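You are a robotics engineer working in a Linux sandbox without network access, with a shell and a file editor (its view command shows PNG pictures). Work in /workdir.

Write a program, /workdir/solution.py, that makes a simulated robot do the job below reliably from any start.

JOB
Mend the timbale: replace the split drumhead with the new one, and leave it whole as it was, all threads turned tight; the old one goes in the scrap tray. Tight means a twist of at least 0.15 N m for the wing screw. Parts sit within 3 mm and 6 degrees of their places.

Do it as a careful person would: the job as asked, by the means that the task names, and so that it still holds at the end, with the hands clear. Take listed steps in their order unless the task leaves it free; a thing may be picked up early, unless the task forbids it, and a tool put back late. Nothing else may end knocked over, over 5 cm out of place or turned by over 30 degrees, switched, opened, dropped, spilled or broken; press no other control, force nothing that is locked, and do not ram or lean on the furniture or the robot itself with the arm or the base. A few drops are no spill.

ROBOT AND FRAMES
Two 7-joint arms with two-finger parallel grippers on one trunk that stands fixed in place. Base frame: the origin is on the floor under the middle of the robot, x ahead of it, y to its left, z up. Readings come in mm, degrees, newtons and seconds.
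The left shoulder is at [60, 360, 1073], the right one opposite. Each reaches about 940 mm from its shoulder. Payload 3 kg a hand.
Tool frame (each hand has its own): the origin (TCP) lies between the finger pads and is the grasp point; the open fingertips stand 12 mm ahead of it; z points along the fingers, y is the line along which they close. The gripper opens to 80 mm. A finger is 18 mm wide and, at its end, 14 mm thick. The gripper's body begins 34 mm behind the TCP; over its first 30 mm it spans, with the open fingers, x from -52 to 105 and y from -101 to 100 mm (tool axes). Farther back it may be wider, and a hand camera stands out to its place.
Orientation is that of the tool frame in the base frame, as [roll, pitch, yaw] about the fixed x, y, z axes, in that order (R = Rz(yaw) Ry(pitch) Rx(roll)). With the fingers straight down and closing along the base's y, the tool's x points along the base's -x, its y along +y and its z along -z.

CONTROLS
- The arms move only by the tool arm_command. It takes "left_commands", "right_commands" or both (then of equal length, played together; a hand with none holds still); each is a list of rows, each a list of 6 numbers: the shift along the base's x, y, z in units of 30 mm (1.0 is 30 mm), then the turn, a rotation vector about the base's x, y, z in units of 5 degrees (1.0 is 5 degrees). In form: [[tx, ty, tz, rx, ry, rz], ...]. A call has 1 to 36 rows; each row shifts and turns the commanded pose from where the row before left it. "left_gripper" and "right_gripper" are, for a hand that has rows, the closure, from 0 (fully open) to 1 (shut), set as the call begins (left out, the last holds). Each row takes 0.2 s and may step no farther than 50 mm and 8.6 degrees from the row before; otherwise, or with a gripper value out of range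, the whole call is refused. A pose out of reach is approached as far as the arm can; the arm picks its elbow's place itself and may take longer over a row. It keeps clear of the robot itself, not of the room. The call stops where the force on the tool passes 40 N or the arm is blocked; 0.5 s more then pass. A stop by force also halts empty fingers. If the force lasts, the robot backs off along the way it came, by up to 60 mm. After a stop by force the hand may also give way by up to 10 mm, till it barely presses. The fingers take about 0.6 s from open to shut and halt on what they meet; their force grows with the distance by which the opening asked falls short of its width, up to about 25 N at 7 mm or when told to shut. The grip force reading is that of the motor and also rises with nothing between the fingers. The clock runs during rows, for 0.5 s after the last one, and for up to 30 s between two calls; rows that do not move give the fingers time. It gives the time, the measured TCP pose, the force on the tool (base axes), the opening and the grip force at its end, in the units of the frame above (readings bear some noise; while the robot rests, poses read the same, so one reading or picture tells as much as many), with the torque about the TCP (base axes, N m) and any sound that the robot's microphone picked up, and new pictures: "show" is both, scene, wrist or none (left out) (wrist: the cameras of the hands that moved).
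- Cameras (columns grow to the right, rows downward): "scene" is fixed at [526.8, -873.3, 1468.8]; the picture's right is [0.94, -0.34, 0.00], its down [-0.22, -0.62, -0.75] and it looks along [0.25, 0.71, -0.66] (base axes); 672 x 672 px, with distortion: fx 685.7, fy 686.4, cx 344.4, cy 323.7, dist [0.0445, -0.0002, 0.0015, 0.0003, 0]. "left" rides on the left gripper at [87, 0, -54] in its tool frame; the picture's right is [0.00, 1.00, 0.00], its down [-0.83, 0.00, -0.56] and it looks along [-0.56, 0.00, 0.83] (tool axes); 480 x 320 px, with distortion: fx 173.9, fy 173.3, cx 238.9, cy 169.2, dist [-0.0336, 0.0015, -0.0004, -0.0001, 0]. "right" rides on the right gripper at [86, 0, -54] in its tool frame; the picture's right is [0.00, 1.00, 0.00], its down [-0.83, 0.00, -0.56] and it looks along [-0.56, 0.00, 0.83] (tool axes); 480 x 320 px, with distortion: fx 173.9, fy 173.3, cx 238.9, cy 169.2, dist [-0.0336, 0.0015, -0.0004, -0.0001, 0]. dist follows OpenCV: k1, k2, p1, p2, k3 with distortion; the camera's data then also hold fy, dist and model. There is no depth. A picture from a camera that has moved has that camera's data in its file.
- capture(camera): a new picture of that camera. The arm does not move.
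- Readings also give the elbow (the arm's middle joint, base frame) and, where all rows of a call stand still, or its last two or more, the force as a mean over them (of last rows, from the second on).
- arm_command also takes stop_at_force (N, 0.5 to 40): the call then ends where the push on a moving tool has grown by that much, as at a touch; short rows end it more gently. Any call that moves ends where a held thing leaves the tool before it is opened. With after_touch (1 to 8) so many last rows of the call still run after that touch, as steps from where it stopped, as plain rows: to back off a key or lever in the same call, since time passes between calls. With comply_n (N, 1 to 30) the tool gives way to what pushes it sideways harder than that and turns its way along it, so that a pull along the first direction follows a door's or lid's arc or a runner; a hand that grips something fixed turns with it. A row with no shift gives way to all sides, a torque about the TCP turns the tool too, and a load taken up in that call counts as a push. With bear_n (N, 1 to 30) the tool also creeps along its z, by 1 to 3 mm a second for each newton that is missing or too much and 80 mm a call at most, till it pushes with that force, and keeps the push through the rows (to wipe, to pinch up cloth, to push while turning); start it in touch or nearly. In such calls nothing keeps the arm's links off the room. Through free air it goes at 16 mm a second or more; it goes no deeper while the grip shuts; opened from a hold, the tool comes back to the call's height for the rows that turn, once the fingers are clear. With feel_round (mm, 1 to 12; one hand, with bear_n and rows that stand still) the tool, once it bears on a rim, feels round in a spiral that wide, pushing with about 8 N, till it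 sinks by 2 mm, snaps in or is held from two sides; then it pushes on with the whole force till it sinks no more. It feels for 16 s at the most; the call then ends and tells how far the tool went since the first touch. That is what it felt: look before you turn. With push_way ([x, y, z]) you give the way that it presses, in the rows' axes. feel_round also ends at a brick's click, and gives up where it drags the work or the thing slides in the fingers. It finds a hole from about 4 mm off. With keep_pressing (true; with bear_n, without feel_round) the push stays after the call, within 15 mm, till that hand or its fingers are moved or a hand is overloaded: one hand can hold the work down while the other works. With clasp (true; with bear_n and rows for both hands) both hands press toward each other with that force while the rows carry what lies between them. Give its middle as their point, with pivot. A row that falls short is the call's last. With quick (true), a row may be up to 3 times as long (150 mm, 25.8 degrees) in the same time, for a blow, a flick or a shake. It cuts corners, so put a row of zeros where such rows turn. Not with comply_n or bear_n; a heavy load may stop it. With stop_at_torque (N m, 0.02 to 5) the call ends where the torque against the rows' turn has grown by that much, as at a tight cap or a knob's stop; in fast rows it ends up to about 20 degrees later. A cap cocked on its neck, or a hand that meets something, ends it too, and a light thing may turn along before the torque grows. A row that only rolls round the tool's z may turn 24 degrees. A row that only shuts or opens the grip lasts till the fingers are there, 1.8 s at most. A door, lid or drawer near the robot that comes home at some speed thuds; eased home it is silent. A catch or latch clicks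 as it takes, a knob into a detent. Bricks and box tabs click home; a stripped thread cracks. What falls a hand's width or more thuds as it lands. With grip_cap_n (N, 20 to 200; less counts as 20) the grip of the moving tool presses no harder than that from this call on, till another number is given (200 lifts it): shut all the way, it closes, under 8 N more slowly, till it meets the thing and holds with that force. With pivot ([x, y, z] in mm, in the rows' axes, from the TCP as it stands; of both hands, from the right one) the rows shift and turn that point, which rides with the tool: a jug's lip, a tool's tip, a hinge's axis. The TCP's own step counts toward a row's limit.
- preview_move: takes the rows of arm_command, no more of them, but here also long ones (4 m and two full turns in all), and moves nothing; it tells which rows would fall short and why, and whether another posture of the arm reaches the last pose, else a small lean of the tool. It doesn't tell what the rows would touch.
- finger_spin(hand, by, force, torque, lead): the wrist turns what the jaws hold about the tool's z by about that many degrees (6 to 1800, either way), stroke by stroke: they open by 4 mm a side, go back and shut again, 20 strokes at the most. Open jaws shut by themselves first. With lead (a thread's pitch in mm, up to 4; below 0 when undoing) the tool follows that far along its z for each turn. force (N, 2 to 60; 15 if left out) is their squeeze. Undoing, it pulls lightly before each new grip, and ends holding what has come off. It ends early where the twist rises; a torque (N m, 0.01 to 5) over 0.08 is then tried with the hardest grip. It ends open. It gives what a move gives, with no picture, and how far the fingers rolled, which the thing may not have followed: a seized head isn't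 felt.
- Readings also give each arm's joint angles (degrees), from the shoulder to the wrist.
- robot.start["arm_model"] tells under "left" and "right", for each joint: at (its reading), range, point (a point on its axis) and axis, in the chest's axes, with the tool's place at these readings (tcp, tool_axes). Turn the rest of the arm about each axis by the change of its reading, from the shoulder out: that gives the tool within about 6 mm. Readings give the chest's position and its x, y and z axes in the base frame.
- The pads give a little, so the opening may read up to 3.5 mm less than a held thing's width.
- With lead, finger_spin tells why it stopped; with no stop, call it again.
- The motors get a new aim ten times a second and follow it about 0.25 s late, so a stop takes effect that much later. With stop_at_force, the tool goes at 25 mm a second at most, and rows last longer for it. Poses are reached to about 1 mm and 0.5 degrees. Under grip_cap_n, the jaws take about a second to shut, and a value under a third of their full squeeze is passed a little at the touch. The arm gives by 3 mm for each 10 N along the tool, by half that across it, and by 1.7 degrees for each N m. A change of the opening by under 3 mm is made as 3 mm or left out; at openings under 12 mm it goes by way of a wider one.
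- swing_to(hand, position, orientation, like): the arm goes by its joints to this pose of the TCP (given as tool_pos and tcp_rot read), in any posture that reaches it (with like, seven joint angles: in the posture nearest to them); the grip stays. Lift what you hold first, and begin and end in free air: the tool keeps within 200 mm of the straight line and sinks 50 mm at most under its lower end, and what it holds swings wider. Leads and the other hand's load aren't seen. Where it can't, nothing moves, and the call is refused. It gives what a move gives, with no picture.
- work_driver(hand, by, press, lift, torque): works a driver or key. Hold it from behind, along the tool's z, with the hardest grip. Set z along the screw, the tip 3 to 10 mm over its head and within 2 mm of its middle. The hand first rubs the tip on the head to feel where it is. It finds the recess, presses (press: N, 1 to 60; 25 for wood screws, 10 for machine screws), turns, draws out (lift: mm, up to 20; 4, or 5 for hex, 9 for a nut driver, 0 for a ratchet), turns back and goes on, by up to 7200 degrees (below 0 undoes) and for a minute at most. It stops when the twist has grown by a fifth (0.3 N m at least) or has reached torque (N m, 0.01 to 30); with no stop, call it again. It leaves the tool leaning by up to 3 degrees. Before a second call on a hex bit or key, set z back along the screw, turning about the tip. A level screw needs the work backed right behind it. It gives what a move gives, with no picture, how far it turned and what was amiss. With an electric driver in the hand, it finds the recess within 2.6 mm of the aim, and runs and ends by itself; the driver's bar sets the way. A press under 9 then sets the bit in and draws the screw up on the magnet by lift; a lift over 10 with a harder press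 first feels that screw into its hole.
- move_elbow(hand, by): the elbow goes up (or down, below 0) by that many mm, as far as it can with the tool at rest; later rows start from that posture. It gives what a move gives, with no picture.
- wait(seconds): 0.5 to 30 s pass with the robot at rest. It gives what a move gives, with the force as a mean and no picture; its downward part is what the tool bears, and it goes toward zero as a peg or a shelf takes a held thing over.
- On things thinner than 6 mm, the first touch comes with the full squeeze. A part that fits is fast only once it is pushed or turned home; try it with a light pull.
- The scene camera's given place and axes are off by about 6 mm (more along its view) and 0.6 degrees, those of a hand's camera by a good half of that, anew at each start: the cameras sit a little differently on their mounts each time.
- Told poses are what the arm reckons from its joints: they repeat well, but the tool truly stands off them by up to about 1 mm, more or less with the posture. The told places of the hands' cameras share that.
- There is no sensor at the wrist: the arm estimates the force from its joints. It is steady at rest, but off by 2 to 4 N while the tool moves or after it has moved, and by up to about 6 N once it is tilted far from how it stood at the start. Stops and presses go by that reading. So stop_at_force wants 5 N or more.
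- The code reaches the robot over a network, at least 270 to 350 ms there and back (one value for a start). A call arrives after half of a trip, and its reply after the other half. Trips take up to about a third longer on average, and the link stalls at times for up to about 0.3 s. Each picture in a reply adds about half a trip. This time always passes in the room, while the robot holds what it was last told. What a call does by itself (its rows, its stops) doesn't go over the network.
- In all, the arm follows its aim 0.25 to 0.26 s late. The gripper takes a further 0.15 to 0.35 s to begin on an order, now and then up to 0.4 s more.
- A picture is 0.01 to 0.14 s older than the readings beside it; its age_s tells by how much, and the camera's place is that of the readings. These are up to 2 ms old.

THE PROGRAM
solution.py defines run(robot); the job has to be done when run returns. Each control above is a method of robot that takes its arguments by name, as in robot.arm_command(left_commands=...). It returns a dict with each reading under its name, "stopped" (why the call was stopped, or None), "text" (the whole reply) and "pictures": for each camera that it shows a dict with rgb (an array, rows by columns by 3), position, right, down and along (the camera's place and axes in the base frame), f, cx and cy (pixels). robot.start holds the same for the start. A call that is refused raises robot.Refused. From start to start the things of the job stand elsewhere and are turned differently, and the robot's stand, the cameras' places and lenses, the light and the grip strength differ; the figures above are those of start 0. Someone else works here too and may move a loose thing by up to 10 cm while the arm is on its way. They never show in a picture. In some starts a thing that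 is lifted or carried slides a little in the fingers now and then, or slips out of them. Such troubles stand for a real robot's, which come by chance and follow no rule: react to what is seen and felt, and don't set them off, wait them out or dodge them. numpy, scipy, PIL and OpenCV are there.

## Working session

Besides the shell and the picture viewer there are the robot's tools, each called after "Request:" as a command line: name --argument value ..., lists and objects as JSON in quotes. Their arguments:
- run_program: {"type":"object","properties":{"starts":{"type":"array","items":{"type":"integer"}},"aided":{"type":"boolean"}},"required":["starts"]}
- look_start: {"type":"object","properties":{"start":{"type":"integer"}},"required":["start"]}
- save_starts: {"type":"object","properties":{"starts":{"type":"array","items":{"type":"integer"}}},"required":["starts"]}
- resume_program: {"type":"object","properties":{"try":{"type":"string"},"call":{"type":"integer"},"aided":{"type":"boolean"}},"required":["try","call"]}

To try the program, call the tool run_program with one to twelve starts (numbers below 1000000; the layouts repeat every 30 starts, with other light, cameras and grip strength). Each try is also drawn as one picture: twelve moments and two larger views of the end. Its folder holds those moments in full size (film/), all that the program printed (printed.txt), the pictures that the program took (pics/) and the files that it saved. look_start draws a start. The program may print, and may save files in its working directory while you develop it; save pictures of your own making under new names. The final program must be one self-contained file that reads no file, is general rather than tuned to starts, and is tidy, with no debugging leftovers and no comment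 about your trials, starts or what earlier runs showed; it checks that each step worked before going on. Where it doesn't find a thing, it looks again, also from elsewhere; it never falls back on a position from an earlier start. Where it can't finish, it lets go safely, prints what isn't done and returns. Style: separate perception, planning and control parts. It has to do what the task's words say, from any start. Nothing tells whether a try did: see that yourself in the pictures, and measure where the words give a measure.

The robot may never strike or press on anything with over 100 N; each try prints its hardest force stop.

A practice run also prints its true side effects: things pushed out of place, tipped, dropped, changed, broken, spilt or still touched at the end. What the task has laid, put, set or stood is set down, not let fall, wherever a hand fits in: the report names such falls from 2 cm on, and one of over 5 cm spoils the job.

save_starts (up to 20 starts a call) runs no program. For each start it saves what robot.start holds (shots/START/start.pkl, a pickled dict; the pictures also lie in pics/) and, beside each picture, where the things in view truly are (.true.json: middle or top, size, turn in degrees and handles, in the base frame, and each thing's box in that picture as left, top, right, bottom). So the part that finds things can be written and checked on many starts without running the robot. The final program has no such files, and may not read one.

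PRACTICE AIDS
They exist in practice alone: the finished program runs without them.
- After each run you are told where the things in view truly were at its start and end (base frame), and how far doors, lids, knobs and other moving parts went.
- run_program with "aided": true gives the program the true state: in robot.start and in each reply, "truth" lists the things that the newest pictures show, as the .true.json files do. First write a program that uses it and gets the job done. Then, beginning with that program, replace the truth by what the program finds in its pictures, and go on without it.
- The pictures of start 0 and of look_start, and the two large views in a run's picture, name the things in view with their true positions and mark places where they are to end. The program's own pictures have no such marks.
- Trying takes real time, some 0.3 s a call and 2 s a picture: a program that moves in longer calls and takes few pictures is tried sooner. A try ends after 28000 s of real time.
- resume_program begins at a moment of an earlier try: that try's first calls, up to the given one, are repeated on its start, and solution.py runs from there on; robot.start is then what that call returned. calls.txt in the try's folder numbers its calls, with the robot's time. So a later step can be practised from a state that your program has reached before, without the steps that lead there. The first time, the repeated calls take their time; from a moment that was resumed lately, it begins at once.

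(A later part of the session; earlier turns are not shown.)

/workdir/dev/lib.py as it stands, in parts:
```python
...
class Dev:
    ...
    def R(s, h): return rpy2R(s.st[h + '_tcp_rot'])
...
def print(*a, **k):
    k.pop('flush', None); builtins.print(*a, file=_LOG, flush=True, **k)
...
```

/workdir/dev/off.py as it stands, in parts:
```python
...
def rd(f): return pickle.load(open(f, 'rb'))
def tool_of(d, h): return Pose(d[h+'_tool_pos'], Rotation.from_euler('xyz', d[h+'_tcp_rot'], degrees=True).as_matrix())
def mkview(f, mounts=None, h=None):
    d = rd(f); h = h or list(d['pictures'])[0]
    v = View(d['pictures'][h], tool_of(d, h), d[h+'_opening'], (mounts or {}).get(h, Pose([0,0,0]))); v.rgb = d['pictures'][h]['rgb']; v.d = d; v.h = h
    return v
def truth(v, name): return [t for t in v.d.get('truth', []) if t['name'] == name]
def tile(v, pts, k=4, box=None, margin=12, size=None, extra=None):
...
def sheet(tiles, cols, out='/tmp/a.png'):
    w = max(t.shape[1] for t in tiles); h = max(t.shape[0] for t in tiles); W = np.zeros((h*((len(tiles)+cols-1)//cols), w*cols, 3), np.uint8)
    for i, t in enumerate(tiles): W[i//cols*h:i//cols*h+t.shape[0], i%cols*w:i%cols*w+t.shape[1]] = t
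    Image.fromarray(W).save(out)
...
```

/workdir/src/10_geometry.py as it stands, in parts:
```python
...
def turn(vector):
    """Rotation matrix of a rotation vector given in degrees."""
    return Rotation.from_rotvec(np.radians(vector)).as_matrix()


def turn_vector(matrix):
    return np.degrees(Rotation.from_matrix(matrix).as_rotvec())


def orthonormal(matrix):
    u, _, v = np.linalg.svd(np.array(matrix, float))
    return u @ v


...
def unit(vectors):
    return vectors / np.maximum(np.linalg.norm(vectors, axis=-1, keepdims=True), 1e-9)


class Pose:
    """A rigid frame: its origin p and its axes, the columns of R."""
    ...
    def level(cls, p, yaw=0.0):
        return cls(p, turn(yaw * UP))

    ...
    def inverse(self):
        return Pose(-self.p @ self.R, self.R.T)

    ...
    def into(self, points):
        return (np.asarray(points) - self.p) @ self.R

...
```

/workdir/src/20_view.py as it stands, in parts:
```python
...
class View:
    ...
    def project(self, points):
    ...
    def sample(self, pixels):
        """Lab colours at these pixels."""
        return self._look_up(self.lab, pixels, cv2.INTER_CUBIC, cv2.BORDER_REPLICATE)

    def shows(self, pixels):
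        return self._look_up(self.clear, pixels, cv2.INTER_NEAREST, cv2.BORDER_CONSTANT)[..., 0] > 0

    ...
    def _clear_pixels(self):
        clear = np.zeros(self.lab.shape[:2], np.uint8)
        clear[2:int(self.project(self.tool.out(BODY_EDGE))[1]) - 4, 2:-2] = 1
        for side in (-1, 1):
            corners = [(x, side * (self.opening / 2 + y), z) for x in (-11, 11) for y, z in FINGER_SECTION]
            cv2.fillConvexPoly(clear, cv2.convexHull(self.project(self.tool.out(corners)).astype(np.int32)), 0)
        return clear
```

View /tmp/a.png

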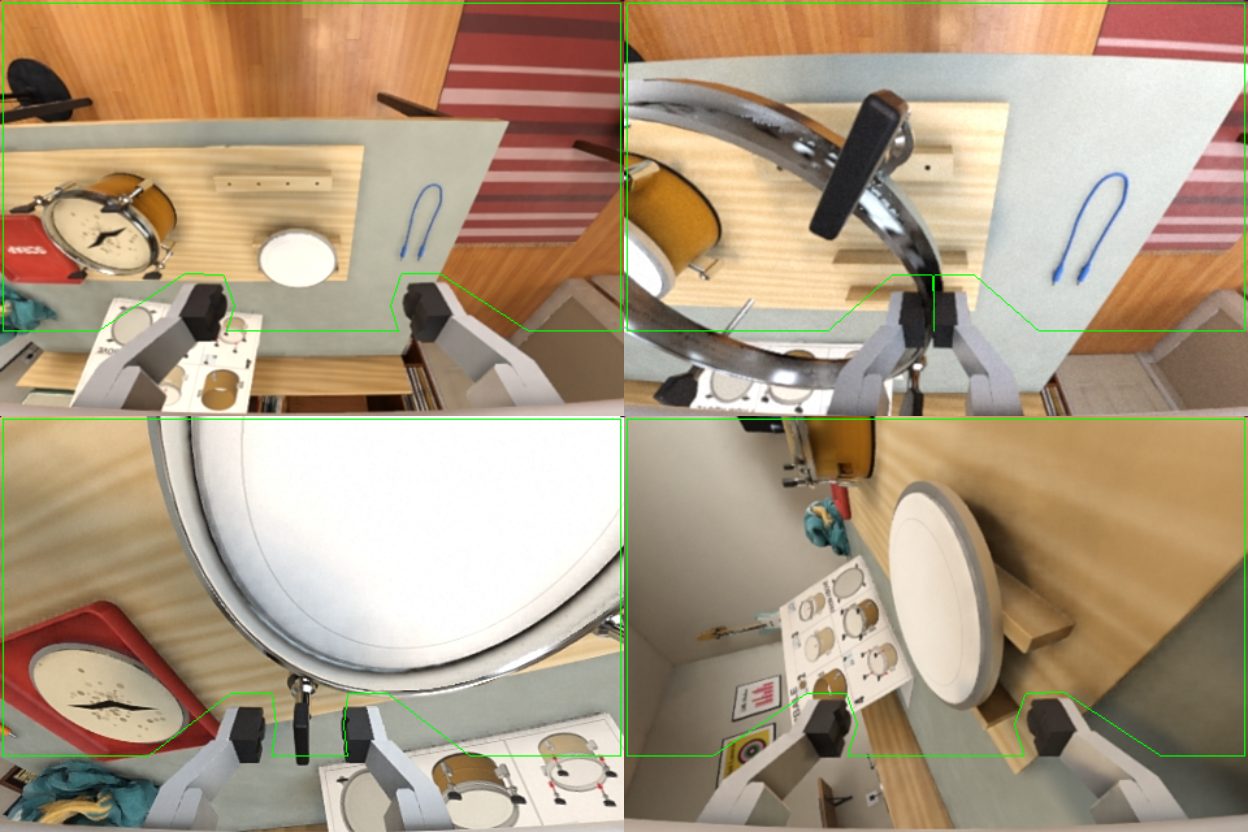

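```bash
cd /workdir; python3 - <<'EOF'
s=open('src/20_view.py').read()
s=s.replace("clear[2:int(self.project(self.tool.out(BODY_EDGE))[1]) - 4, 2:-2] = 1","clear[2:int(0.9 * len(clear)), 2:-2] = 1")
open('src/20_view.py','w').write(s)
EOF
cat > src/22_fit.py <<'EOF'

class Edges:
    """Points on a part's edges, in its own frame, with the edges' directions.

    Where `dark` is set, the edge runs anticlockwise, as the camera sees it, round the darker side.
    """

    def __init__(self, points, directions, dark):
        self.points, self.directions = np.reshape(points, (-1, 3)), np.reshape(directions, (-1, 3))
        self.dark = np.broadcast_to(dark, len(self.points))

    def __add__(self, other):
        return Edges(np.vstack([self.points, other.points]), np.vstack([self.directions, other.directions]),
                     np.r_[self.dark, other.dark])

    def where(self, keep):
        return Edges(self.points[keep], self.directions[keep], self.dark[keep])

    @classmethod
    def line(cls, start, end, spacing, dark=False):
        run = np.subtract(end, start, dtype=float)
        count = max(1, int(np.linalg.norm(run) / spacing))
        return cls(start + np.outer((np.arange(count) + 0.5) / count, run), np.tile(run, (count, 1)), dark)

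    @classmethod
    def loop(cls, corners, spacing, dark=False):
        runs = np.roll(corners, -1, 0) - corners
        lengths = np.linalg.norm(runs, axis=1)
        ends = np.cumsum(lengths)
        marks = np.arange(spacing / 2, ends[-1], spacing)
        side = np.searchsorted(ends, marks)
        share = 1 - (ends[side] - marks) / lengths[side]
        return cls(corners[side] + share[:, None] * runs[side], runs[side], dark)

    @classmethod
    def silhouette(cls, corners, eye, spacing, dark=False):
        """The outline of the corners' convex hull as seen from the eye."""
        ahead = unit(corners.mean(0) - eye)
        across = unit(np.cross(ahead, np.eye(3)[np.argmin(np.abs(ahead))]))
        rays = corners - eye
        flat = rays @ np.c_[across, np.cross(across, ahead)] / np.maximum(rays @ ahead, 1e-3)[:, None]
        return cls.loop(corners[cv2.convexHull(flat.astype(np.float32), returnPoints=False)[:, 0]], spacing, dark)


def circle(radius, z, count=72):
    angles = np.arange(count) * 2 * np.pi / count
    return np.c_[radius * np.cos(angles), radius * np.sin(angles), np.full(count, z)]


def match_edges(view, edges, pose, reach, masked=True):
    """Look for each model edge in the picture, about `reach` pixels to either side of where it should be.

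    Returns the points in view, their normals in the picture, how far along these the edge lies,
    and how distinct it is (0 to 1).
    """
    pixels = view.project(pose.out(edges.points))
    along = unit(view.project(pose.out(edges.points + 0.1 * unit(edges.directions))) - pixels)
    keep = view.shows(pixels) if masked else np.ones(len(pixels), bool)
    pixels, along, dark = pixels[keep], along[keep], edges.dark[keep]
    normals = along[:, ::-1] * [-1, 1]
    if not len(pixels):
        return edges.points[keep], normals, np.zeros(0), np.zeros(0)
    span = int(5 * reach) + 4
    steps = 0.5 * np.arange(-span, span + 1)
    probes = pixels[:, None] + steps[:, None] * normals[:, None]
    profile = sum(view.sample(probes + side * along[:, None]) for side in (-0.8, 0.0, 0.8)) / 3
    slope = profile[:, 2:] - profile[:, :-2]
    contrast = np.where(dark[:, None], np.maximum(slope[..., 0], 0), np.linalg.norm(slope * [1.0, 1.5, 1.5], axis=-1))
    before, middle, after = contrast[:, :-2], contrast[:, 1:-1], contrast[:, 2:]
    peak = (middle >= before) & (middle > after)
    place = steps[2:-2] + 0.25 * (before - after) / np.minimum(before - 2 * middle + after, -1e-6)
    distinct = np.where(peak, middle ** 2 / (middle ** 2 + EDGE_CONTRAST ** 2), 0)
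    best = np.argmax(distinct * np.exp(-0.5 * (steps[2:-2] / reach) ** 2), axis=1)
    rows = np.arange(len(pixels))
    distinct = distinct[rows, best]
    return edges.points[keep], normals, np.where(distinct > 0, place[rows, best], 0), distinct


def fit_outline(views, outline, guess, spread, reach=3.0, masked=True):
    """Move a part from a guessed pose until its outline lies on the edges in the pictures.

    outline(eye) gives the Edges seen from a point of the part's frame. spread says how far the guess may be
    off along and about the part's axes. Returns the pose and the share of the outline that was found.
    """
    spread = np.maximum(spread, 1e-3)
    step, support = np.zeros(6), 0.0
    for width in np.r_[np.repeat(np.geomspace(reach, 1.0, 4), 3), 1.0, 1.0]:
        pose = guess.nudged(step)
        nudged = [guess.nudged(step + 0.01 * axis) for axis in np.eye(6)]
        normal_matrix, pull, found = np.diag(spread ** -2.0), -step / spread ** 2, []
        for view in views:
            points, normals, offset, distinct = match_edges(view, outline(pose.into(view.camera.p)), pose, width, masked)
            pixels = view.project(pose.out(points))
            slopes = np.array([np.sum((view.project(n.out(points)) - pixels) * normals, 1) / 0.01 for n in nudged])
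            weight = distinct / (1 + (offset / (0.7 * width)) ** 2) ** 2 / width
            normal_matrix = normal_matrix + (slopes * weight) @ slopes.T
            pull = pull + (slopes * weight) @ offset
            found.append(distinct * np.exp(-0.5 * offset ** 2))
        step = step + np.linalg.solve(normal_matrix, pull)
        found = np.concatenate(found)
        support = found.sum() / max(len(found), 12)
    return guess.nudged(step), support

EOF
cat > src/15_parts.py <<'EOF'
FINGER_SECTION = [(-1, 13), (16, 13), (-1, -12), (50, -34), (20, -40)]
EDGE_CONTRAST = 5.0
EOF
cat > dev/p3.py <<'EOF'
exec(open('dev/off.py').read())
# multi-view feature BA for the true mounts
from scipy.optimize import least_squares
def rays(v, uv):
    K=np.array([[v.focal[0],0,v.centre[0]],[0,v.focal[1],v.centre[1]],[0,0,1]])
    n=cv2.undistortPointsIter(np.array(uv,float).reshape(-1,1,2),K,v.lens,None,None,(3,50,1e-9)).reshape(-1,2)
    return np.c_[n,np.ones(len(n))]@v.camera.R.T
def rect(v,z,x0,y0,w,h,res):
    X,Y=np.meshgrid(x0+np.arange(int(w/res))*res,y0+np.arange(int(h/res))*res)
    uv=v.project(np.stack([X,Y,np.full_like(X,z)],-1)); return v.sample(uv), v.shows(uv)
out={}
for s in (1,2,4,5,6,7,8,9,10,11,12,13):
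  for h in ('left','right'):
    V=[mkview(f'runs/009_start{s}/drum_{h}{k}.pkl') for k in range(3)]+[mkview(f'runs/009_start{s}/look_{h}.pkl')]
    y0=truth(V[0],'drum hoop')[0]['centre'][1]
    # dense alignment on the old head's film (z=841) and on the board (z=749)
    pts=[]
    g=np.arange(-60,60,1.0); X,Y=np.meshgrid(g,g); m=np.hypot(X,Y)<60; film=np.c_[X[m]+710,Y[m]+y0,np.full(m.sum(),841.)]
    film=film[:len(film)//100*100].reshape(-1,100,3)
    G=[[cv2.GaussianBlur(v.lab[...,0],(0,0),sg)-cv2.GaussianBlur(v.lab[...,0],(0,0),10) for v in V[:3]] for sg in (3,0.8)]
    told=[v.camera for v in V]; x=np.zeros(6)
    for lev in range(2):
        def res(x):
            S=[]
            for v,c,g in zip(V[:3],told,G[lev]):
                v.camera=v.tool@Pose(x[:3])@v.tool.inverse()@c; v.camera=Pose(v.camera.p, v.tool.R@turn(x[3:])@v.tool.R.T@v.camera.R)
                uv=v.project(film); a=ndimage.map_coordinates(g,[uv[...,1].ravel(),uv[...,0].ravel()],order=1); S.append(a/a.std())
            return np.r_[S[0]-S[1],S[0]-S[2],S[1]-S[2],x[:3]/2*3,x[3:]/.2*3]
        r=least_squares(res,x+1e-3,diff_step=None,x_scale=[1,1,1,.3,.3,.3]); x=r.x
    out[s,h]=x; print(s,h,x,round(r.cost))
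pickle.dump(out,open('/tmp/ba.pkl','wb'))
EOF
python3 dev/p3.py
```

```text
1 left [-0.01 -0.01 -0.    0.01 -0.    0.  ] 19176
1 right [ 0.01 -0.11 -0.16  0.8  -0.31  0.25] 1792
2 left [0.01 0.01 0.01 0.   0.   0.  ] 29498
2 right [ 0.    0.1  -0.05 -0.48 -0.15 -0.17] 1009
4 left [-0.16 -0.02  0.    0.06 -0.82  0.11] 811
4 right [-0.35 -0.06 -0.03  0.26 -0.69  0.1 ] 751
5 left [ 0.35 -0.02  0.01  0.27  0.52  0.09] 914
5 right [ 0.01  0.01  0.   -0.    0.   -0.  ] 25454
6 left [-0.01  0.1   0.05 -0.46  0.19 -0.11] 878
6 right [ 0.   -0.11 -0.04  0.59 -0.25  0.19] 719
7 left [-0.1  -0.02 -0.03  0.01 -0.35  0.02] 905
7 right [-0.16 -0.18 -0.05  0.76 -0.63  0.37] 1010
8 left [ 0.01  0.   -0.02 -0.23 -0.11 -0.21] 1112
8 right [ 0.01  0.03  0.01 -0.01  0.01 -0.  ] 22127
9 left [-0.06 -0.14  0.01  0.43 -0.43  0.14] 756
9 right [-0.82  0.19  0.01 -0.89 -1.3  -0.15] 1337
10 left [ 0.03  0.1   0.   -0.09  0.1  -0.07] 21662
10 right [ 0.32  0.04  0.   -0.47  0.39 -0.23] 1004
11 left [ 0.01  0.15 -0.02 -0.91  0.22 -0.24] 1071
11 right [ 0.01 -0.46 -0.07  1.24  0.01  0.31] 1026
12 left [-0.13  0.3  -0.   -0.79 -0.21 -0.13] 824
12 right [-0.   -0.01  0.    0.   -0.    0.  ] 21701
13 left [ 0.08 -0.06  0.08  0.54  0.42  0.22] 747
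13 right [-0.11  0.14  0.02 -0.32 -0.07 -0.09] 801
```

```bash
cd /workdir; cat > dev/p4.py <<'EOF'
exec(open('dev/off.py').read())
def pad_lines(opening, G=dict(x=9, t=12, b=-6, w=10)):
    L=[]
    for s in (-1,1):
        i,o=s*opening/2, s*(opening/2+G['w']); x,t,b=G['x'],G['t'],G['b']
        C=np.array([[x,i,t],[x,o,t],[x,o,b],[x,i,b],[-x,i,b],[-x,i,t]],float)
        if s==1: C=C[::-1]; order=[4,3,2,1,0,5]
        else: order=[0,1,2,3,4,5]
        for k in order:
            a,c=C[k],C[(k+1)%6]; L.append(Edges.line(a+(c-a)*.15,c-(c-a)*.15,1.0,True))
    return L
def cal(v, use=(0,1,2,3,4,5)):
    L=pad_lines(v.opening); E=L[use[0]]
    for k in [u for u in use[1:]]+[6+u for u in use]: E=E+L[k]
    c=v.tool.into(v.camera.p); E.points=E.points-c
    g=v.tool@Pose(c); best=None
    for dx in (-4,-2,0,2,4):
        for dy in (-4,-2,0,2,4):
            p=g.nudged(np.array([-.83*dx,dy,-.56*dx,0,0,0])); _,_,o,d=match_edges(v,E,p,2.0,False); sc=(d*np.exp(-o**2/8)).mean()
            if best is None or sc>best[0]: best=(sc,p)
    p,sup=fit_outline([v],lambda e:E,best[1],np.array([3,3,3,.1,.1,.1]),2.5,False)
    offs=[]
    for l in L:
        l.points=l.points-c; _,_,o,d=match_edges(v,l,p,1.5,False); offs.append(np.median(o))
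    return (v.tool@Pose(c)@p.inverse()@v.tool).inverse()@v.tool if 0 else Pose(c)@p.inverse()@v.tool, sup, offs, p, E
if __name__=='__main__':
  O=[];T=[];M=[]
  for s in (1,2,4,5,6,7,8,9,10,11,12,13):
    for h in ('left','right'):
        r=[]
        for n in (f'look_{h}',f'drum_{h}0',f'drum_{h}1',f'drum_{h}2'):
            v=mkview(f'runs/009_start{s}/{n}.pkl'); m,sup,offs,p,E=cal(v); c=v.tool.into(v.camera.p); r.append(np.r_[m.out(c)-c,turn_vector(m.R),sup]); O.append(offs)
            if n[0]=='l' and s<7: T.append(tile(v,p.out(E.points),4,(110,200,370,270)))
        r=np.array(r); M.append(r.mean(0)); print(s,h,r.mean(0),r.std(0)[:3])
  print(np.median(O,0).reshape(2,6)); print(np.std(O,0).reshape(2,6)); print(np.mean(M,0),np.std(M,0)); sheet(T[:4],1)
EOF
python3 dev/p4.py
```

```text
1 left [ 0.65 -4.04 -0.3  -0.01 -0.    0.01  0.3 ] [0.29 0.32 0.62]
1 right [-2.31 -2.04 -2.53 -0.   -0.    0.    0.29] [1.81 2.2  0.48]
2 left [ 6.14  4.02 -1.11  0.01 -0.   -0.    0.53] [0.42 0.23 0.14]
2 right [ 3.26  2.02 -2.34  0.01 -0.   -0.01  0.5 ] [0.04 0.26 0.19]
4 left [-1.25 -1.05  1.06 -0.    0.    0.    0.5 ] [0.1  0.08 0.24]
4 right [-1.01 -0.91 -0.08  0.01  0.   -0.    0.5 ] [0.32 0.38 0.5 ]
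5 left [ 2.38 -2.88  2.92 -0.01  0.    0.01  0.42] [1.4  1.22 0.94]
5 right [ 3.19  3.17  1.23  0.   -0.   -0.    0.49] [0.4  0.31 0.13]
6 left [ 1.46  1.52  2.56  0.    0.   -0.    0.39] [1.44 0.95 1.59]
6 right [ 1.59 -2.07 -1.1   0.   -0.    0.    0.44] [0.84 0.5  0.54]
7 left [ 2.9  -0.16 -2.28 -0.03  0.    0.03  0.44] [0.46 0.31 0.26]
7 right [ 1.16 -3.34 -2.22 -0.02 -0.    0.01  0.48] [0.45 0.17 0.31]
8 left [ 2.16  1.11  0.46  0.01  0.   -0.    0.48] [0.65 0.43 0.34]
8 right [ 5.39  2.65  1.35 -0.02  0.    0.02  0.44] [1.98 1.12 1.17]
9 left [ 0.29 -3.12  1.99  0.01  0.   -0.01  0.37] [1.23 0.55 1.25]
9 right [-1.11 -0.35 -0.94 -0.01  0.    0.01  0.31] [0.73 0.51 0.45]
10 left [ 4.57  2.67  3.09  0.01  0.   -0.01  0.47] [0.7  0.62 0.2 ]
10 right [ 3.88  2.31 -0.34 -0.   -0.    0.    0.41] [0.58 0.33 0.55]
11 left [ 3.31  3.97 -0.69  0.    0.    0.    0.44] [0.66 0.24 0.09]
11 right [ 2.57 -4.38 -0.58  0.01  0.   -0.    0.42] [0.24 0.44 0.83]
12 left [ 0.26  1.95  1.33 -0.01  0.    0.01  0.48] [0.66 0.16 0.27]
12 right [-2.59  0.04 -2.49  0.01  0.   -0.    0.28] [1.23 0.61 0.28]
13 left [ 1.81 -2.66  3.43  0.    0.   -0.    0.46] [0.25 0.51 0.54]
13 right [ 1.47  2.21  1.24  0.   -0.   -0.    0.28] [0.97 2.07 0.78]
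[[-0.18  0.01  0.   -0.02 -1.36  0.45]
 [-0.24  0.01 -0.09 -0.43 -1.28  0.54]]
[[0.94 0.86 1.19 1.02 0.88 0.72]
 [0.86 0.49 1.15 1.05 0.71 0.74]]
[ 1.67  0.03  0.15 -0.    0.    0.    0.42] [2.24 2.58 1.83 0.01 0.   0.01 0.08]
```

View /tmp/a.png

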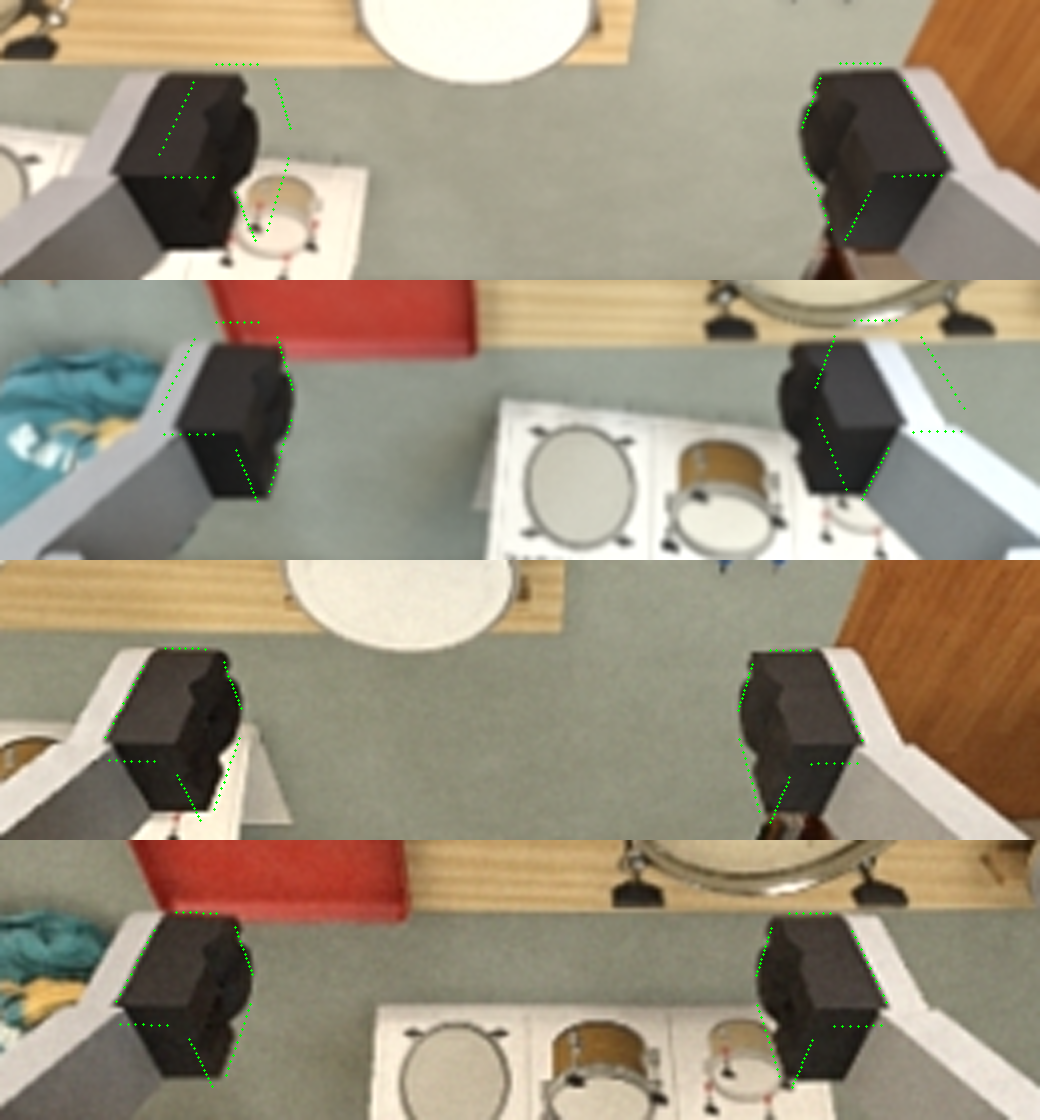

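```bash
cd /workdir; cat > dev/p4.py <<'EOF'
exec(open('dev/off.py').read())
G0=dict(x=9, t=11, b=-4, w=10, w2=10, xb=9)
def pad_lines(opening, G):
    L=[]
    for s in (-1,1):
        i,o,o2=s*opening/2, s*(opening/2+G['w']), s*(opening/2+G['w2']); x,t,b,xb=G['x'],G['t'],G['b'],G['xb']
        C=np.array([[x,i+2*s,t],[x,o,t],[x,o2,b],[-xb,o2,b],[-xb,i+2*s,b]],float)
        for k in range(4):
            a,c=(C[k],C[k+1])[::-s]; L.append(Edges.line(a+(c-a)*.15,c-(c-a)*.15,1.0,True))
    return L
def cal(v, G=G0, start=None):
    L=pad_lines(v.opening,G); E=sum(L[1:],L[0])
    c=v.tool.into(v.camera.p); E.points=E.points-c
    g=v.tool@Pose(c)
    if start is None:
        S=np.array(list(itertools.product(np.arange(-9,9.1,1.0),repeat=3)))
        uv=v.project(g.out(E.points)); al=unit(v.project(g.out(E.points+.1*unit(E.directions)))-uv); n=al[:,::-1]*[-1,1]
        P=v.project(g.out(E.points[None]+S[:,None]))
        sc=np.clip(v.sample(P+1.5*n)[...,0]-v.sample(P-1.5*n)[...,0],-5,20).mean(1)-0.3*np.maximum(v.sample(P-2*n)[...,0]-25,0).mean(1)
        start=g+g.R@S[np.argmax(sc)]
    p,sup=fit_outline([v],lambda e:E,start,np.array([3,3,3,.1,.1,.1]),2,False)
    offs=[]
    for l in L:
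        l.points=l.points-c; _,_,o,d=match_edges(v,l,p,1.5,False); offs.append([np.median(o[:len(o)//2]),np.median(o[len(o)//2:])])
    return Pose(c)@p.inverse()@v.tool, sup, offs, p, E
if __name__=='__main__':
  O=[];T=[];M=[]
  for s in (1,2,4,5,6,7,8,9,10,11,12,13):
    for h in ('left','right'):
        r=[]
        for n in (f'look_{h}',f'drum_{h}0',f'drum_{h}1',f'drum_{h}2'):
            v=mkview(f'runs/009_start{s}/{n}.pkl'); m,sup,offs,p,E=cal(v); c=v.tool.into(v.camera.p); r.append(np.r_[m.out(c)-c,turn_vector(m.R),sup]); O.append(offs)
            if n[0]=='l' and s<7: T.append(tile(v,p.out(E.points),4,(110,200,370,270)))
        r=np.array(r); M.append(r.mean(0)); print(s,h,r.mean(0),r.std(0)[:3])
  print(np.median(O,0).reshape(2,8)); print(np.std(O,0).reshape(2,8)); print(np.mean(M,0),np.std(M,0)); sheet(T[:4],1)
EOF
time python3 dev/p4.py
```

```text
1 left [-2.9  -1.41  1.99 -0.   -0.    0.    0.83] [0.27 0.34 0.14]
1 right [ 5.53 -2.77 -9.02 -0.    0.    0.    0.8 ] [0.4  0.39 0.09]
2 left [ 6.52  4.17 -2.61 -0.01  0.    0.    0.83] [0.51 0.19 0.16]
2 right [ 3.47  2.01 -4.01 -0.   -0.    0.    0.82] [0.07 0.27 0.19]
4 left [-0.96 -1.11 -0.24  0.    0.   -0.    0.86] [0.16 0.08 0.16]
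4 right [-0.49 -1.23 -1.15  0.01  0.   -0.01  0.81] [0.41 0.35 0.24]
5 left [ 1.07 -1.91  3.64  0.    0.   -0.    0.87] [0.38 0.5  0.29]
5 right [ 3.38  3.11 -0.07  0.01  0.   -0.01  0.84] [0.35 0.32 0.09]
6 left [ 1.02  1.87  2.9   0.   -0.   -0.    0.81] [0.6  0.36 0.28]
6 right [ 1.79 -2.14 -2.5   0.   -0.   -0.    0.79] [0.91 0.47 0.42]
7 left [ 3.4   0.05 -4.05 -0.02 -0.    0.01  0.78] [0.57 0.36 0.48]
7 right [ 1.3  -3.38 -3.99  0.01  0.   -0.    0.78] [0.45 0.16 0.36]
8 left [ 2.52  1.05 -0.92  0.01  0.   -0.01  0.82] [0.58 0.36 0.4 ]
8 right [ 6.99  2.4  -1.04 -0.03 -0.    0.02  0.82] [0.45 0.38 0.39]
9 left [-0.78 -2.39  1.64  0.03 -0.   -0.02  0.76] [0.55 0.65 0.12]
9 right [-5.14  2.42  1.6   0.    0.   -0.    0.83] [0.32 0.32 0.12]
10 left [ 4.77  2.71  1.78  0.    0.   -0.    0.81] [0.7  0.67 0.25]
10 right [ 4.22  2.34 -2.55  0.    0.   -0.    0.8 ] [0.52 0.3  0.78]
11 left [ 3.58  4.07 -2.26 -0.    0.    0.    0.78] [0.69 0.31 0.07]
11 right [ 2.89 -4.58 -1.96  0.01 -0.   -0.01  0.77] [0.4  0.4  0.56]
12 left [ 0.55  2.   -0.04  0.    0.   -0.    0.81] [0.62 0.08 0.07]
12 right [ 3.27 -3.02 -8.84  0.    0.   -0.    0.78] [0.49 0.52 0.18]
13 left [ 2.01 -2.68  3.16  0.01  0.   -0.01  0.85] [0.27 0.49 0.18]
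13 right [-2.16  1.16  4.5   0.03  0.   -0.02  0.77] [0.27 0.31 0.65]
[[-0.5  -0.45  0.23  0.27 -0.16 -0.17  1.    0.83]
 [-0.56 -0.67  0.2   0.12 -0.12 -0.12  0.89  0.89]]
[[0.47 0.39 0.28 0.33 0.13 0.11 0.44 0.44]
 [0.44 0.52 0.28 0.26 0.1  0.12 0.75 0.95]]
[ 1.91  0.11 -1.    0.    0.   -0.    0.81] [2.89 2.56 3.41 0.01 0.   0.01 0.03]
real	0m10.770s
user	0m10.839s
sys	0m1.705s
```

View /tmp/a.png

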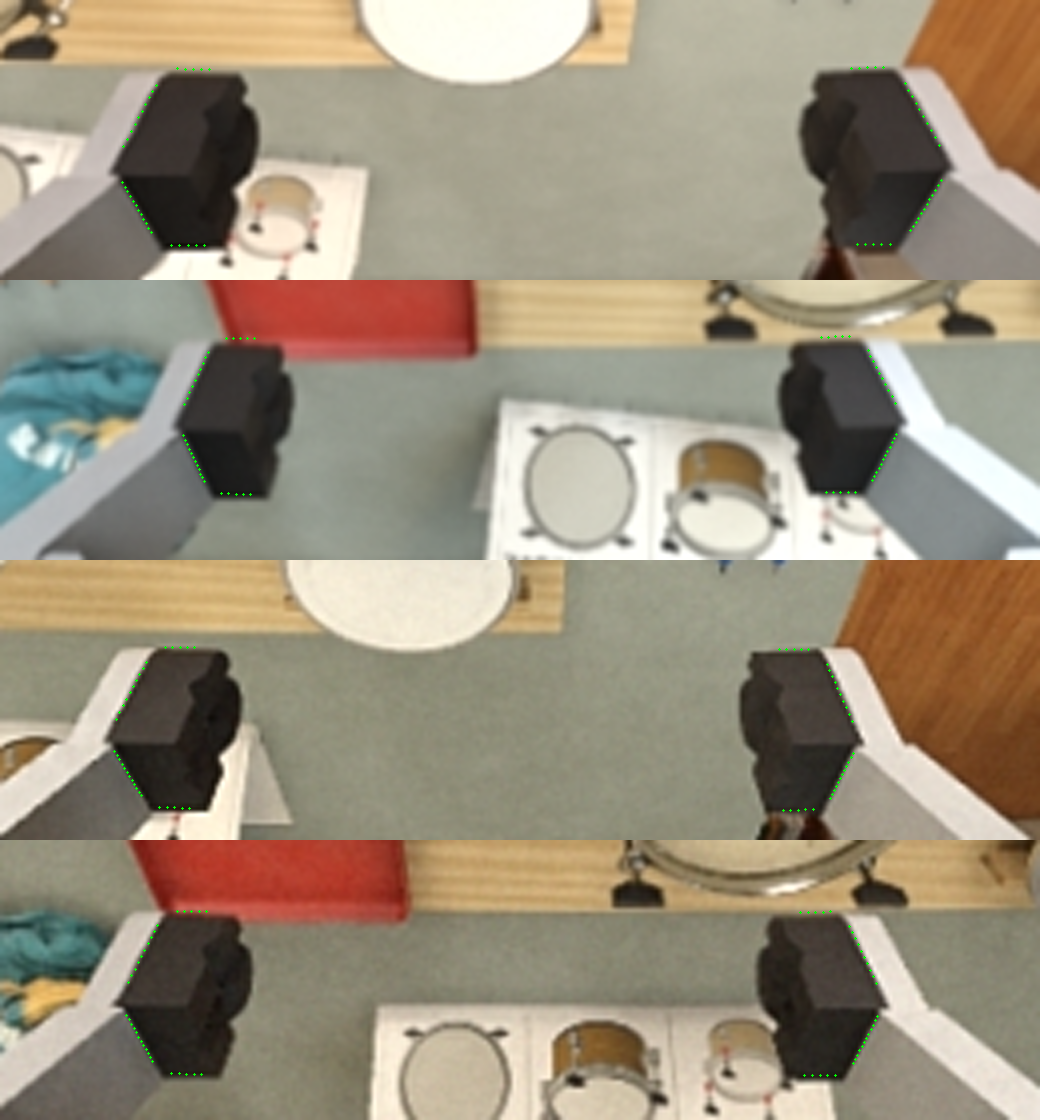

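```bash
cd /workdir; cat > dev/p5.py <<'EOF'
exec(open('dev/off.py').read())
for s,h in ((1,'right'),(6,'right'),(12,'right'),(9,'left')):
    for n in (f'look_{h}',f'drum_{h}0',f'drum_{h}1',f'drum_{h}2'):
        v=mkview(f'runs/009_start{s}/{n}.pkl'); m=v.tool.inverse()@v.camera
        print(s,n,m.p,turn_vector(m.R),v.opening,v.focal,v.centre,v.d[h+'_tool_pos'],v.d[h+'_tcp_rot'], v.d['pictures'][h]['age_s'])
print(repr(v.d['pictures'][h]['right']*1000), v.lens*1000)
for s in range(0,30,3):
    d=rd(f'shots/{s}/start.pkl'); print(s,[(d['pictures'][h]['f'],d['pictures'][h]['cx']) for h in ('left','right')])
EOF
python3 dev/p5.py
```

```text
1 look_right [ 86.01  -0.7  -52.75] [-26.7  -26.74  87.24] 80.0 [173.9 173.3] [238.9 169.2] [560.0, -269.8, 1080.3] [180.0, 0.1, -180.0] 0.112
1 drum_right0 [ 86.39  -0.69 -52.25] [-26.93 -26.78  87.23] 80.0 [173.9 173.3] [238.9 169.2] [690.1, -79.1, 944.7] [-179.9, -0.1, -180.0] 0.129
1 drum_right1 [ 87.09   0.29 -52.35] [-26.82 -26.83  87.36] 80.0 [173.9 173.3] [238.9 169.2] [695.2, -115.1, 944.8] [179.9, -0.1, -99.8] 0.113
1 drum_right2 [ 86.57  -0.26 -52.75] [-26.75 -26.77  86.96] 80.0 [173.9 173.3] [238.9 169.2] [679.5, -61.4, 944.9] [180.0, 0.1, 119.5] 0.115
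6 look_right [ 86.6   0.5 -52.7] [-26.78 -26.87  87.15] 79.9 [173.9 173.3] [238.9 169.2] [560.0, -269.9, 1079.7] [-180.0, 0.0, -180.0] 0.027
6 drum_right0 [ 87.   -0.4 -53. ] [-26.77 -26.89  87.14] 79.9 [173.9 173.3] [238.9 169.2] [689.8, -31.3, 945.8] [-180.0, 0.0, -180.0] 0.038
6 drum_right1 [ 87.37   0.23 -52.1 ] [-26.79 -26.78  87.  ] 79.9 [173.9 173.3] [238.9 169.2] [694.3, -64.5, 945.1] [-180.0, 0.0, -100.0] 0.018
6 drum_right2 [ 85.    -0.03 -53.1 ] [-26.69 -26.9   87.33] 79.9 [173.9 173.3] [238.9 169.2] [680.6, -9.4, 944.6] [-179.9, 0.0, 120.2] 0.035
12 look_right [ 85.61   0.1  -52.95] [-26.66 -26.59  87.12] 80.1 [173.9 173.3] [238.9 169.2] [559.7, -270.3, 1079.7] [180.0, 0.1, -180.0] 0.081
12 drum_right0 [ 87.09   0.41 -52.25] [-26.89 -26.61  87.12] 80.1 [173.9 173.3] [238.9 169.2] [690.1, -29.6, 945.6] [-179.9, -0.1, -180.0] 0.086
12 drum_right1 [ 86.44  -0.87 -52.75] [-26.81 -26.65  87.18] 80.1 [173.9 173.3] [238.9 169.2] [694.4, -65.3, 945.3] [-180.0, 0.3, -99.8] 0.079
12 drum_right2 [ 86.76   0.45 -52.59] [-26.79 -26.74  86.95] 80.1 [173.9 173.3] [238.9 169.2] [679.0, -10.3, 944.8] [179.8, -0.4, 119.8] 0.092
9 look_left [ 86.9    0.65 -54.1 ] [-26.7  -26.7   87.17] 79.9 [173.9 173.3] [238.9 169.2] [560.0, 269.9, 1080.1] [180.0, 0.0, 179.9] 0.027
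9 drum_left0 [ 86.49   1.2  -54.15] [-26.74 -26.9   87.12] 79.9 [173.9 173.3] [238.9 169.2] [688.9, 69.6, 944.9] [179.9, -0.1, -179.6] 0.035
9 drum_left1 [ 87.52  -0.38 -54.15] [-26.63 -26.88  87.08] 79.9 [173.9 173.3] [238.9 169.2] [695.8, 106.1, 945.4] [-179.8, 0.1, 99.8] 0.052
9 drum_left2 [ 86.2    0.45 -54.1 ] [-26.88 -26.62  87.13] 79.9 [173.9 173.3] [238.9 169.2] [680.6, 51.5, 945.8] [-179.9, 0.0, -120.1] 0.038
array([-865.2,  501.4,    1.2]) [-33.6   1.5  -0.4  -0.1   0. ]
0 [(173.9, 238.9), (173.9, 238.9)]
3 [(173.9, 238.9), (173.9, 238.9)]
6 [(173.9, 238.9), (173.9, 238.9)]
9 [(173.9, 238.9), (173.9, 238.9)]
12 [(173.9, 238.9), (173.9, 238.9)]
15 [(173.9, 238.9), (173.9, 238.9)]
18 [(173.9, 238.9), (173.9, 238.9)]
21 [(173.9, 238.9), (173.9, 238.9)]
24 [(173.9, 238.9), (173.9, 238.9)]
27 [(173.9, 238.9), (173.9, 238.9)]
```

```bash
cd /workdir; cat > dev/p5.py <<'EOF'
exec(open('dev/off.py').read())
V=[mkview(f'runs/015_start0/0s{i}.pkl') for i in range(11)]+[mkview(f'runs/015_start0/0s11.{i}.pkl') for i in range(9)]
M=[v.tool.inverse()@v.camera for v in V]; m=Pose(np.mean([x.p for x in M],0),orthonormal(np.mean([x.R for x in M],0))); print(m.p,m.R)
for v in V:
    t=v.camera@m.inverse(); print(v.tool.p,Rotation.from_matrix(v.tool.R).as_euler('xyz',degrees=True),'|',t.p,Rotation.from_matrix(t.R).as_euler('xyz',degrees=True))
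for h in ('left','right'):
  A=[];B=[]
  for s in (1,2,4,5,6,7,8,9,10,11,12,13):
    v=mkview(f'runs/009_start{s}/look_{h}.pkl'); A.append(np.r_[v.tool.p,turn_vector(v.tool.R@np.diag([-1,1,-1]))]); B.append(np.r_[v.camera.p,turn_vector(v.camera.R@(np.diag([-1,1,-1])@m.R).T)])
  print(h,np.mean(A,0),np.std(A,0),np.mean(B,0),np.std(B,0))
EOF
python3 dev/p5.py
```

```text
[ 86.08   0.17 -52.71] [[ 0.   -0.83 -0.56]
 [ 1.    0.    0.  ]
 [ 0.   -0.56  0.83]]
[ 780.  -200.3  873.3] [179.9  -0.1 154.7] | [ 780.31 -200.03  873.24] [179.85  -0.1  154.66]
[ 779.8 -200.7  870.7] [179.5   0.1 154.8] | [ 779.83 -200.38  870.68] [179.53   0.06 154.76]
[ 780.2 -201.   871.7] [179.8   0.2 155.2] | [ 780.4  -200.95  871.73] [179.72   0.23 155.25]
[ 780.4 -201.7  871.2] [179.8   0.3 155. ] | [ 780.45 -201.46  870.88] [179.77   0.26 154.99]
[ 780.4 -202.6  870.8] [180.    0.4 154.6] | [ 780.96 -202.31  870.73] [179.99   0.43 154.61]
[ 779.7 -200.6  870.1] [179.7   0.3 155.5] | [ 779.91 -200.15  870.23] [179.74   0.36 155.58]
[ 778.6 -197.   869.6] [179.8   0.2 154.8] | [ 778.56 -196.78  869.28] [179.84   0.13 154.76]
[ 777.7 -197.5  869.6] [179.7   0.  155. ] | [ 777.94 -197.01  869.6 ] [179.7   -0.06 155.03]
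[ 779.2 -198.1  870.1] [179.7   0.2 155. ] | [ 779.32 -197.59  870.1 ] [179.71   0.21 154.98]
[ 779.8 -201.5  868. ] [179.5  -0.2 154.9] | [ 780.01 -201.53  867.83] [179.52  -0.17 154.87]
[ 780.5 -201.8  868.1] [179.7   0.  155.2] | [ 780.72 -201.7   868.06] [179.71  -0.02 155.28]
[ 780.7 -200.2  867.9] [179.9   0.  -44.8] | [ 781.71 -200.46  867.97] [179.87  -0.01 -44.76]
[ 780.9 -200.   867.7] [180.   -0.1 -64.7] | [ 781.81 -200.25  867.69] [-179.97   -0.07  -64.7 ]
[ 781.3 -200.   867.7] [-179.9    0.2  -84.9] | [ 781.93 -200.35  867.68] [-179.93    0.2   -84.95]
[ 780.9 -201.   867.6] [ 179.8    0.  -104.9] | [ 781.57 -201.27  867.66] [ 179.79   -0.02 -105.02]
[ 781.3 -201.2  867.6] [ 179.8    0.  -125. ] | [ 782.01 -201.41  867.68] [ 179.84   -0.   -125.02]
[ 780.8 -202.1  867.5] [-180.     0.  -144.7] | [ 781.17 -202.55  867.81] [ 179.98   -0.05 -144.66]
[ 780.8 -202.7  867.4] [ 179.9   -0.1 -165.1] | [ 781.33 -202.83  867.47] [ 179.87   -0.08 -165.1 ]
[ 781.  -203.   867.4] [179.8   0.2 175.1] | [ 781.46 -202.59  867.6 ] [179.85   0.21 175.11]
[ 781.4 -202.6  867.7] [180.    0.3 155.2] | [ 781.59 -202.55  867.79] [-179.95    0.4   155.21]
left [ 560.09  269.73 1079.98    0.     -0.02   -0.03] [0.24 0.48 0.2  0.   0.06 0.08] [ 473.45  269.64 1134.05   -0.01   -0.02   -0.1 ] [0.44 0.72 0.16 0.05 0.09 0.11]
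right [ 559.83 -270.12 1079.89   -0.     -0.      0.01] [0.33 0.45 0.28 0.06 0.12 0.08] [ 473.37 -270.15 1132.7    -0.02    0.     -0.07] [0.51 0.59 0.22 0.06 0.11 0.08]
```

```bash
cd /workdir; cat > dev/p6.py <<'EOF'
__name__='x'; exec(open('dev/p4.py').read())
from scipy.optimize import least_squares
G=dict(x=9, t=10.6, b=-4, w=10, w2=10, xb=10)
def film_offsets(V,y0):
    g=np.arange(-60,60,1.0); X,Y=np.meshgrid(g,g); m=np.hypot(X,Y)<60; film=np.c_[X[m]+710,Y[m]+y0,np.full(m.sum(),841.)]
    out=[]
    for k in (1,2):
        x=np.zeros(4)
        for sg in (3,.8):
            Gs=[cv2.GaussianBlur(v.lab[...,0],(0,0),sg)-cv2.GaussianBlur(v.lab[...,0],(0,0),10) for v in (V[0],V[k])]
            def smp(v,g,P):
                uv=v.project(P); a=ndimage.map_coordinates(g,[uv[...,1],uv[...,0]],order=1); return a/a.std()
            a0=smp(V[0],Gs[0],film); c=np.array([710,y0,841.])
            r=least_squares(lambda x: a0-smp(V[k],Gs[1],Pose.level(c+[x[0],x[1],0],x[2]).out((film-c)*(1+x[3]/100))),x+.01); x=r.x
        out.append(x if r.cost<1000 else x*np.nan)
    return np.concatenate(out)
A={1:[],2:[]}; MM={}
for s in (1,2,4,5,6,7,8,9,10,11,12,13):
    for h in ('left','right'):
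        V=[mkview(f'runs/009_start{s}/drum_{h}{k}.pkl') for k in range(3)]; y0=truth(V[0],'drum hoop')[0]['centre'][1]
        told=[v.tool.inverse()@v.camera for v in V]; M=[cal(v,G)[0]@t for v,t in zip(V,told)]
        m=Pose(np.mean([x.p for x in M],0),orthonormal(np.mean([x.R for x in M],0))); tm=Pose(np.mean([x.p for x in told],0),orthonormal(np.mean([x.R for x in told],0)))
        cams=[v.camera for v in V]; MM[s,h]=m
        for v in V: v.camera=v.tool@m
        a=film_offsets(V,y0)
        for v,c in zip(V,cams): v.camera=c@tm.inverse()@m
        b=film_offsets(V,y0); A[1].append(a); A[2].append(b)
        print(s,h,m.p,np.std([x.p for x in M],0),a,b)
for k in A:
    a=np.array(A[k])
    for j in (0,1): print(k,j,np.nanmean(a[j::2],0),np.nanstd(a[j::2],0))
pickle.dump({k:(m.p,m.R) for k,m in MM.items()},open('/tmp/mm.pkl','wb'))
EOF
python3 dev/p6.py
```

```text
1 left [ 83.26  -1.52 -52.09] [0.05 0.14 0.06] [ 0.42  3.14  0.07 -0.42  1.23 -1.32  0.42 -0.29] [ 1.37  2.69  0.04 -0.15  1.98 -1.6   0.23 -0.18]
1 right [ 92.    -3.15 -61.51] [0.1  0.17 0.11] [ 1.41 -0.81  0.25 -0.42  0.6   0.8  -0.1  -0.5 ] [ 0.78 -0.97  0.14 -0.45  0.38  1.14  0.17 -0.4 ]
2 left [ 92.91   4.29 -56.63] [0.09 0.42 0.08] [ 1.14  1.29  0.6  -0.27  0.56 -1.04  0.52 -0.27] [ 1.    1.85 -0.09 -0.42  0.98 -0.95 -0.06 -0.4 ]
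2 right [ 89.79   2.01 -56.93] [0.06 0.23 0.14] [ 1.36 -1.5   0.03  0.04  1.04  0.98 -0.28  0.15] [ 1.25 -2.09  0.04 -0.39  0.9   1.23 -0.08 -0.06]
4 left [ 85.69  -0.66 -54.36] [0.05 0.32 0.02] [ 0.84  2.73 -0.15 -0.55  1.14 -1.69  0.24 -0.49] [ 1.17  2.8   0.09 -0.3   1.51 -1.67  0.13 -0.33]
4 right [ 85.64  -1.05 -54.11] [0.11 0.37 0.07] [ 1.55 -1.77  0.18 -0.14  1.29  0.75 -0.17 -0.  ] [ 1.49 -2.17  0.08 -0.6   0.76  1.32  0.1  -0.2 ]
5 left [ 87.89  -1.63 -50.48] [0.03 0.11 0.12] [ 0.36  1.06 -0.02 -0.64  0.47 -1.09  0.19 -0.25] [-0.18  1.66 -0.02 -0.92  0.83 -0.01  0.13  0.06]
5 right [ 90.24   3.48 -52.64] [0.02 0.35 0.14] [ 1.29 -0.45  0.31 -0.24  0.49  1.65 -0.17 -0.51] [ 2.04 -0.6   0.1  -0.16  0.09  1.45 -0.   -0.63]
6 left [ 87.63   1.42 -51.25] [0.12 0.23 0.1 ] [ 0.89  2.28 -0.08 -0.45  0.42 -1.63  0.4  -0.82] [ 2.1   1.58  0.1  -0.04  1.04 -2.17  0.23 -0.33]
6 right [ 88.23  -2.06 -55.28] [0.04 0.3  0.06] [ 1.69 -0.55 -0.01  0.23 -0.02  2.09  0.23 -0.14] [ 0.91 -1.46  0.12 -0.41  0.77  0.83  0.03 -0.16]
7 left [ 89.8   -0.22 -57.88] [0.13 0.17 0.04] [ 0.68  2.34 -0.12 -0.84  0.93 -1.73  0.2  -0.76] [ 1.43  1.96 -0.07 -0.44  1.14 -1.5   0.19 -0.2 ]
7 right [ 88.05  -3.8  -56.53] [0.1  0.09 0.05] [ 1.35 -0.89  0.24 -0.81 -0.48  2.29 -0.17 -0.78] [ 1.8  -1.57  0.03 -0.49  0.63  1.23 -0.08 -0.14]
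8 left [ 88.79   0.84 -55.02] [0.03 0.24 0.1 ] [ 0.17  2.27 -0.21 -0.96  0.85 -1.96  0.46 -0.81] [ 1.37  1.93  0.04 -0.6   1.28 -2.37  0.27 -0.28]
8 right [ 93.24   1.64 -54.17] [0.11 0.34 0.13] [ 2.98 -2.02  0.56 -0.06  0.78  1.96 -0.44 -0.06] [ 2.45 -2.08  0.24 -0.29  0.91  2.43 -0.31 -0.4 ]
9 left [ 85.81  -1.85 -52.49] [0.05 0.31 0.08] [ 2.85  2.23  0.23 -0.12  2.43 -1.6   0.27  0.05] [ 1.07  2.36  0.23 -0.31  1.54 -1.51  0.22 -0.14]
9 right [ 81.12   2.43 -51.13] [0.03 0.14 0.04] [ 1.89 -2.1   0.31 -0.15  1.08  0.91 -0.25 -0.17] [ 1.68 -1.54  0.06 -0.14  0.5   1.61 -0.1  -0.35]
10 left [ 91.14   2.25 -52.3 ] [0.18 0.29 0.15] [ 0.05  1.51 -0.13 -0.72  0.51 -1.37  0.29 -0.81] [ 1.55  1.42 -0.04 -0.27  0.38 -1.93  0.17 -0.78]
10 right [ 91.01   2.09 -55.2 ] [0.1  0.37 0.06] [-1.45  0.72  0.16 -0.71 -1.7   1.12 -0.32 -1.44] [-0.1  -0.57 -0.    0.04  0.45 -0.21 -0.06  0.18]
11 left [ 90.35   3.77 -56.32] [0.14 0.1  0.07] [ 1.2   1.46  0.12 -0.15  0.74 -0.73  0.4  -0.2 ] [ 1.42  0.95  0.08 -0.1   0.19 -1.03  0.15 -0.25]
11 right [ 89.86  -4.58 -54.82] [0.01 0.14 0.21] [ 1.2  -1.98  0.39 -0.87  0.2   1.71  0.2  -1.03] [ 1.42 -1.93  0.26 -0.31  0.84  0.96  0.18 -0.07]
12 left [ 87.36   2.54 -54.11] [0.01 0.14 0.07] [ 0.82  0.9   0.11 -0.37  1.27 -1.19  0.51 -0.1 ] [ 0.39  2.03  0.14 -0.29  1.5  -0.59  0.05  0.05]
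12 right [ 89.67  -2.99 -61.44] [0.06 0.05 0.02] [ 0.14 -0.59 -0.02 -0.08 -0.36  1.6  -0.06 -0.67] [ 1.71 -1.05 -0.04  0.11  0.58  1.06  0.11 -0.45]
13 left [ 88.18  -2.66 -50.63] [0.04 0.24 0.08] [ 1.12  1.75 -0.09  0.2   1.76 -1.13  0.42  0.49] [ 1.32  2.27  0.07  0.24  1.68 -1.58  0.21  0.27]
13 right [ 83.74   0.52 -48.22] [0.04 0.12 0.08] [ 0.71 -0.49  0.01 -0.67 -0.29  1.14 -0.08 -1.2 ] [ 1.16 -1.03 -0.01  0.09  0.46  0.42  0.05  0.07]
1 0 [ 0.88  1.91  0.03 -0.44  1.03 -1.37  0.36 -0.36] [0.7  0.66 0.21 0.32 0.57 0.34 0.11 0.39]
1 1 [ 1.18 -1.04  0.2  -0.32  0.22  1.42 -0.13 -0.53] [1.02 0.82 0.17 0.35 0.81 0.51 0.19 0.49]
2 0 [ 1.17  1.96  0.05 -0.3   1.17 -1.41  0.16 -0.21] [0.56 0.51 0.09 0.28 0.5  0.64 0.09 0.25]
2 1 [ 1.38 -1.42  0.08 -0.25  0.61  1.12  0.   -0.22] [0.63 0.55 0.09 0.23 0.23 0.61 0.13 0.22]
```

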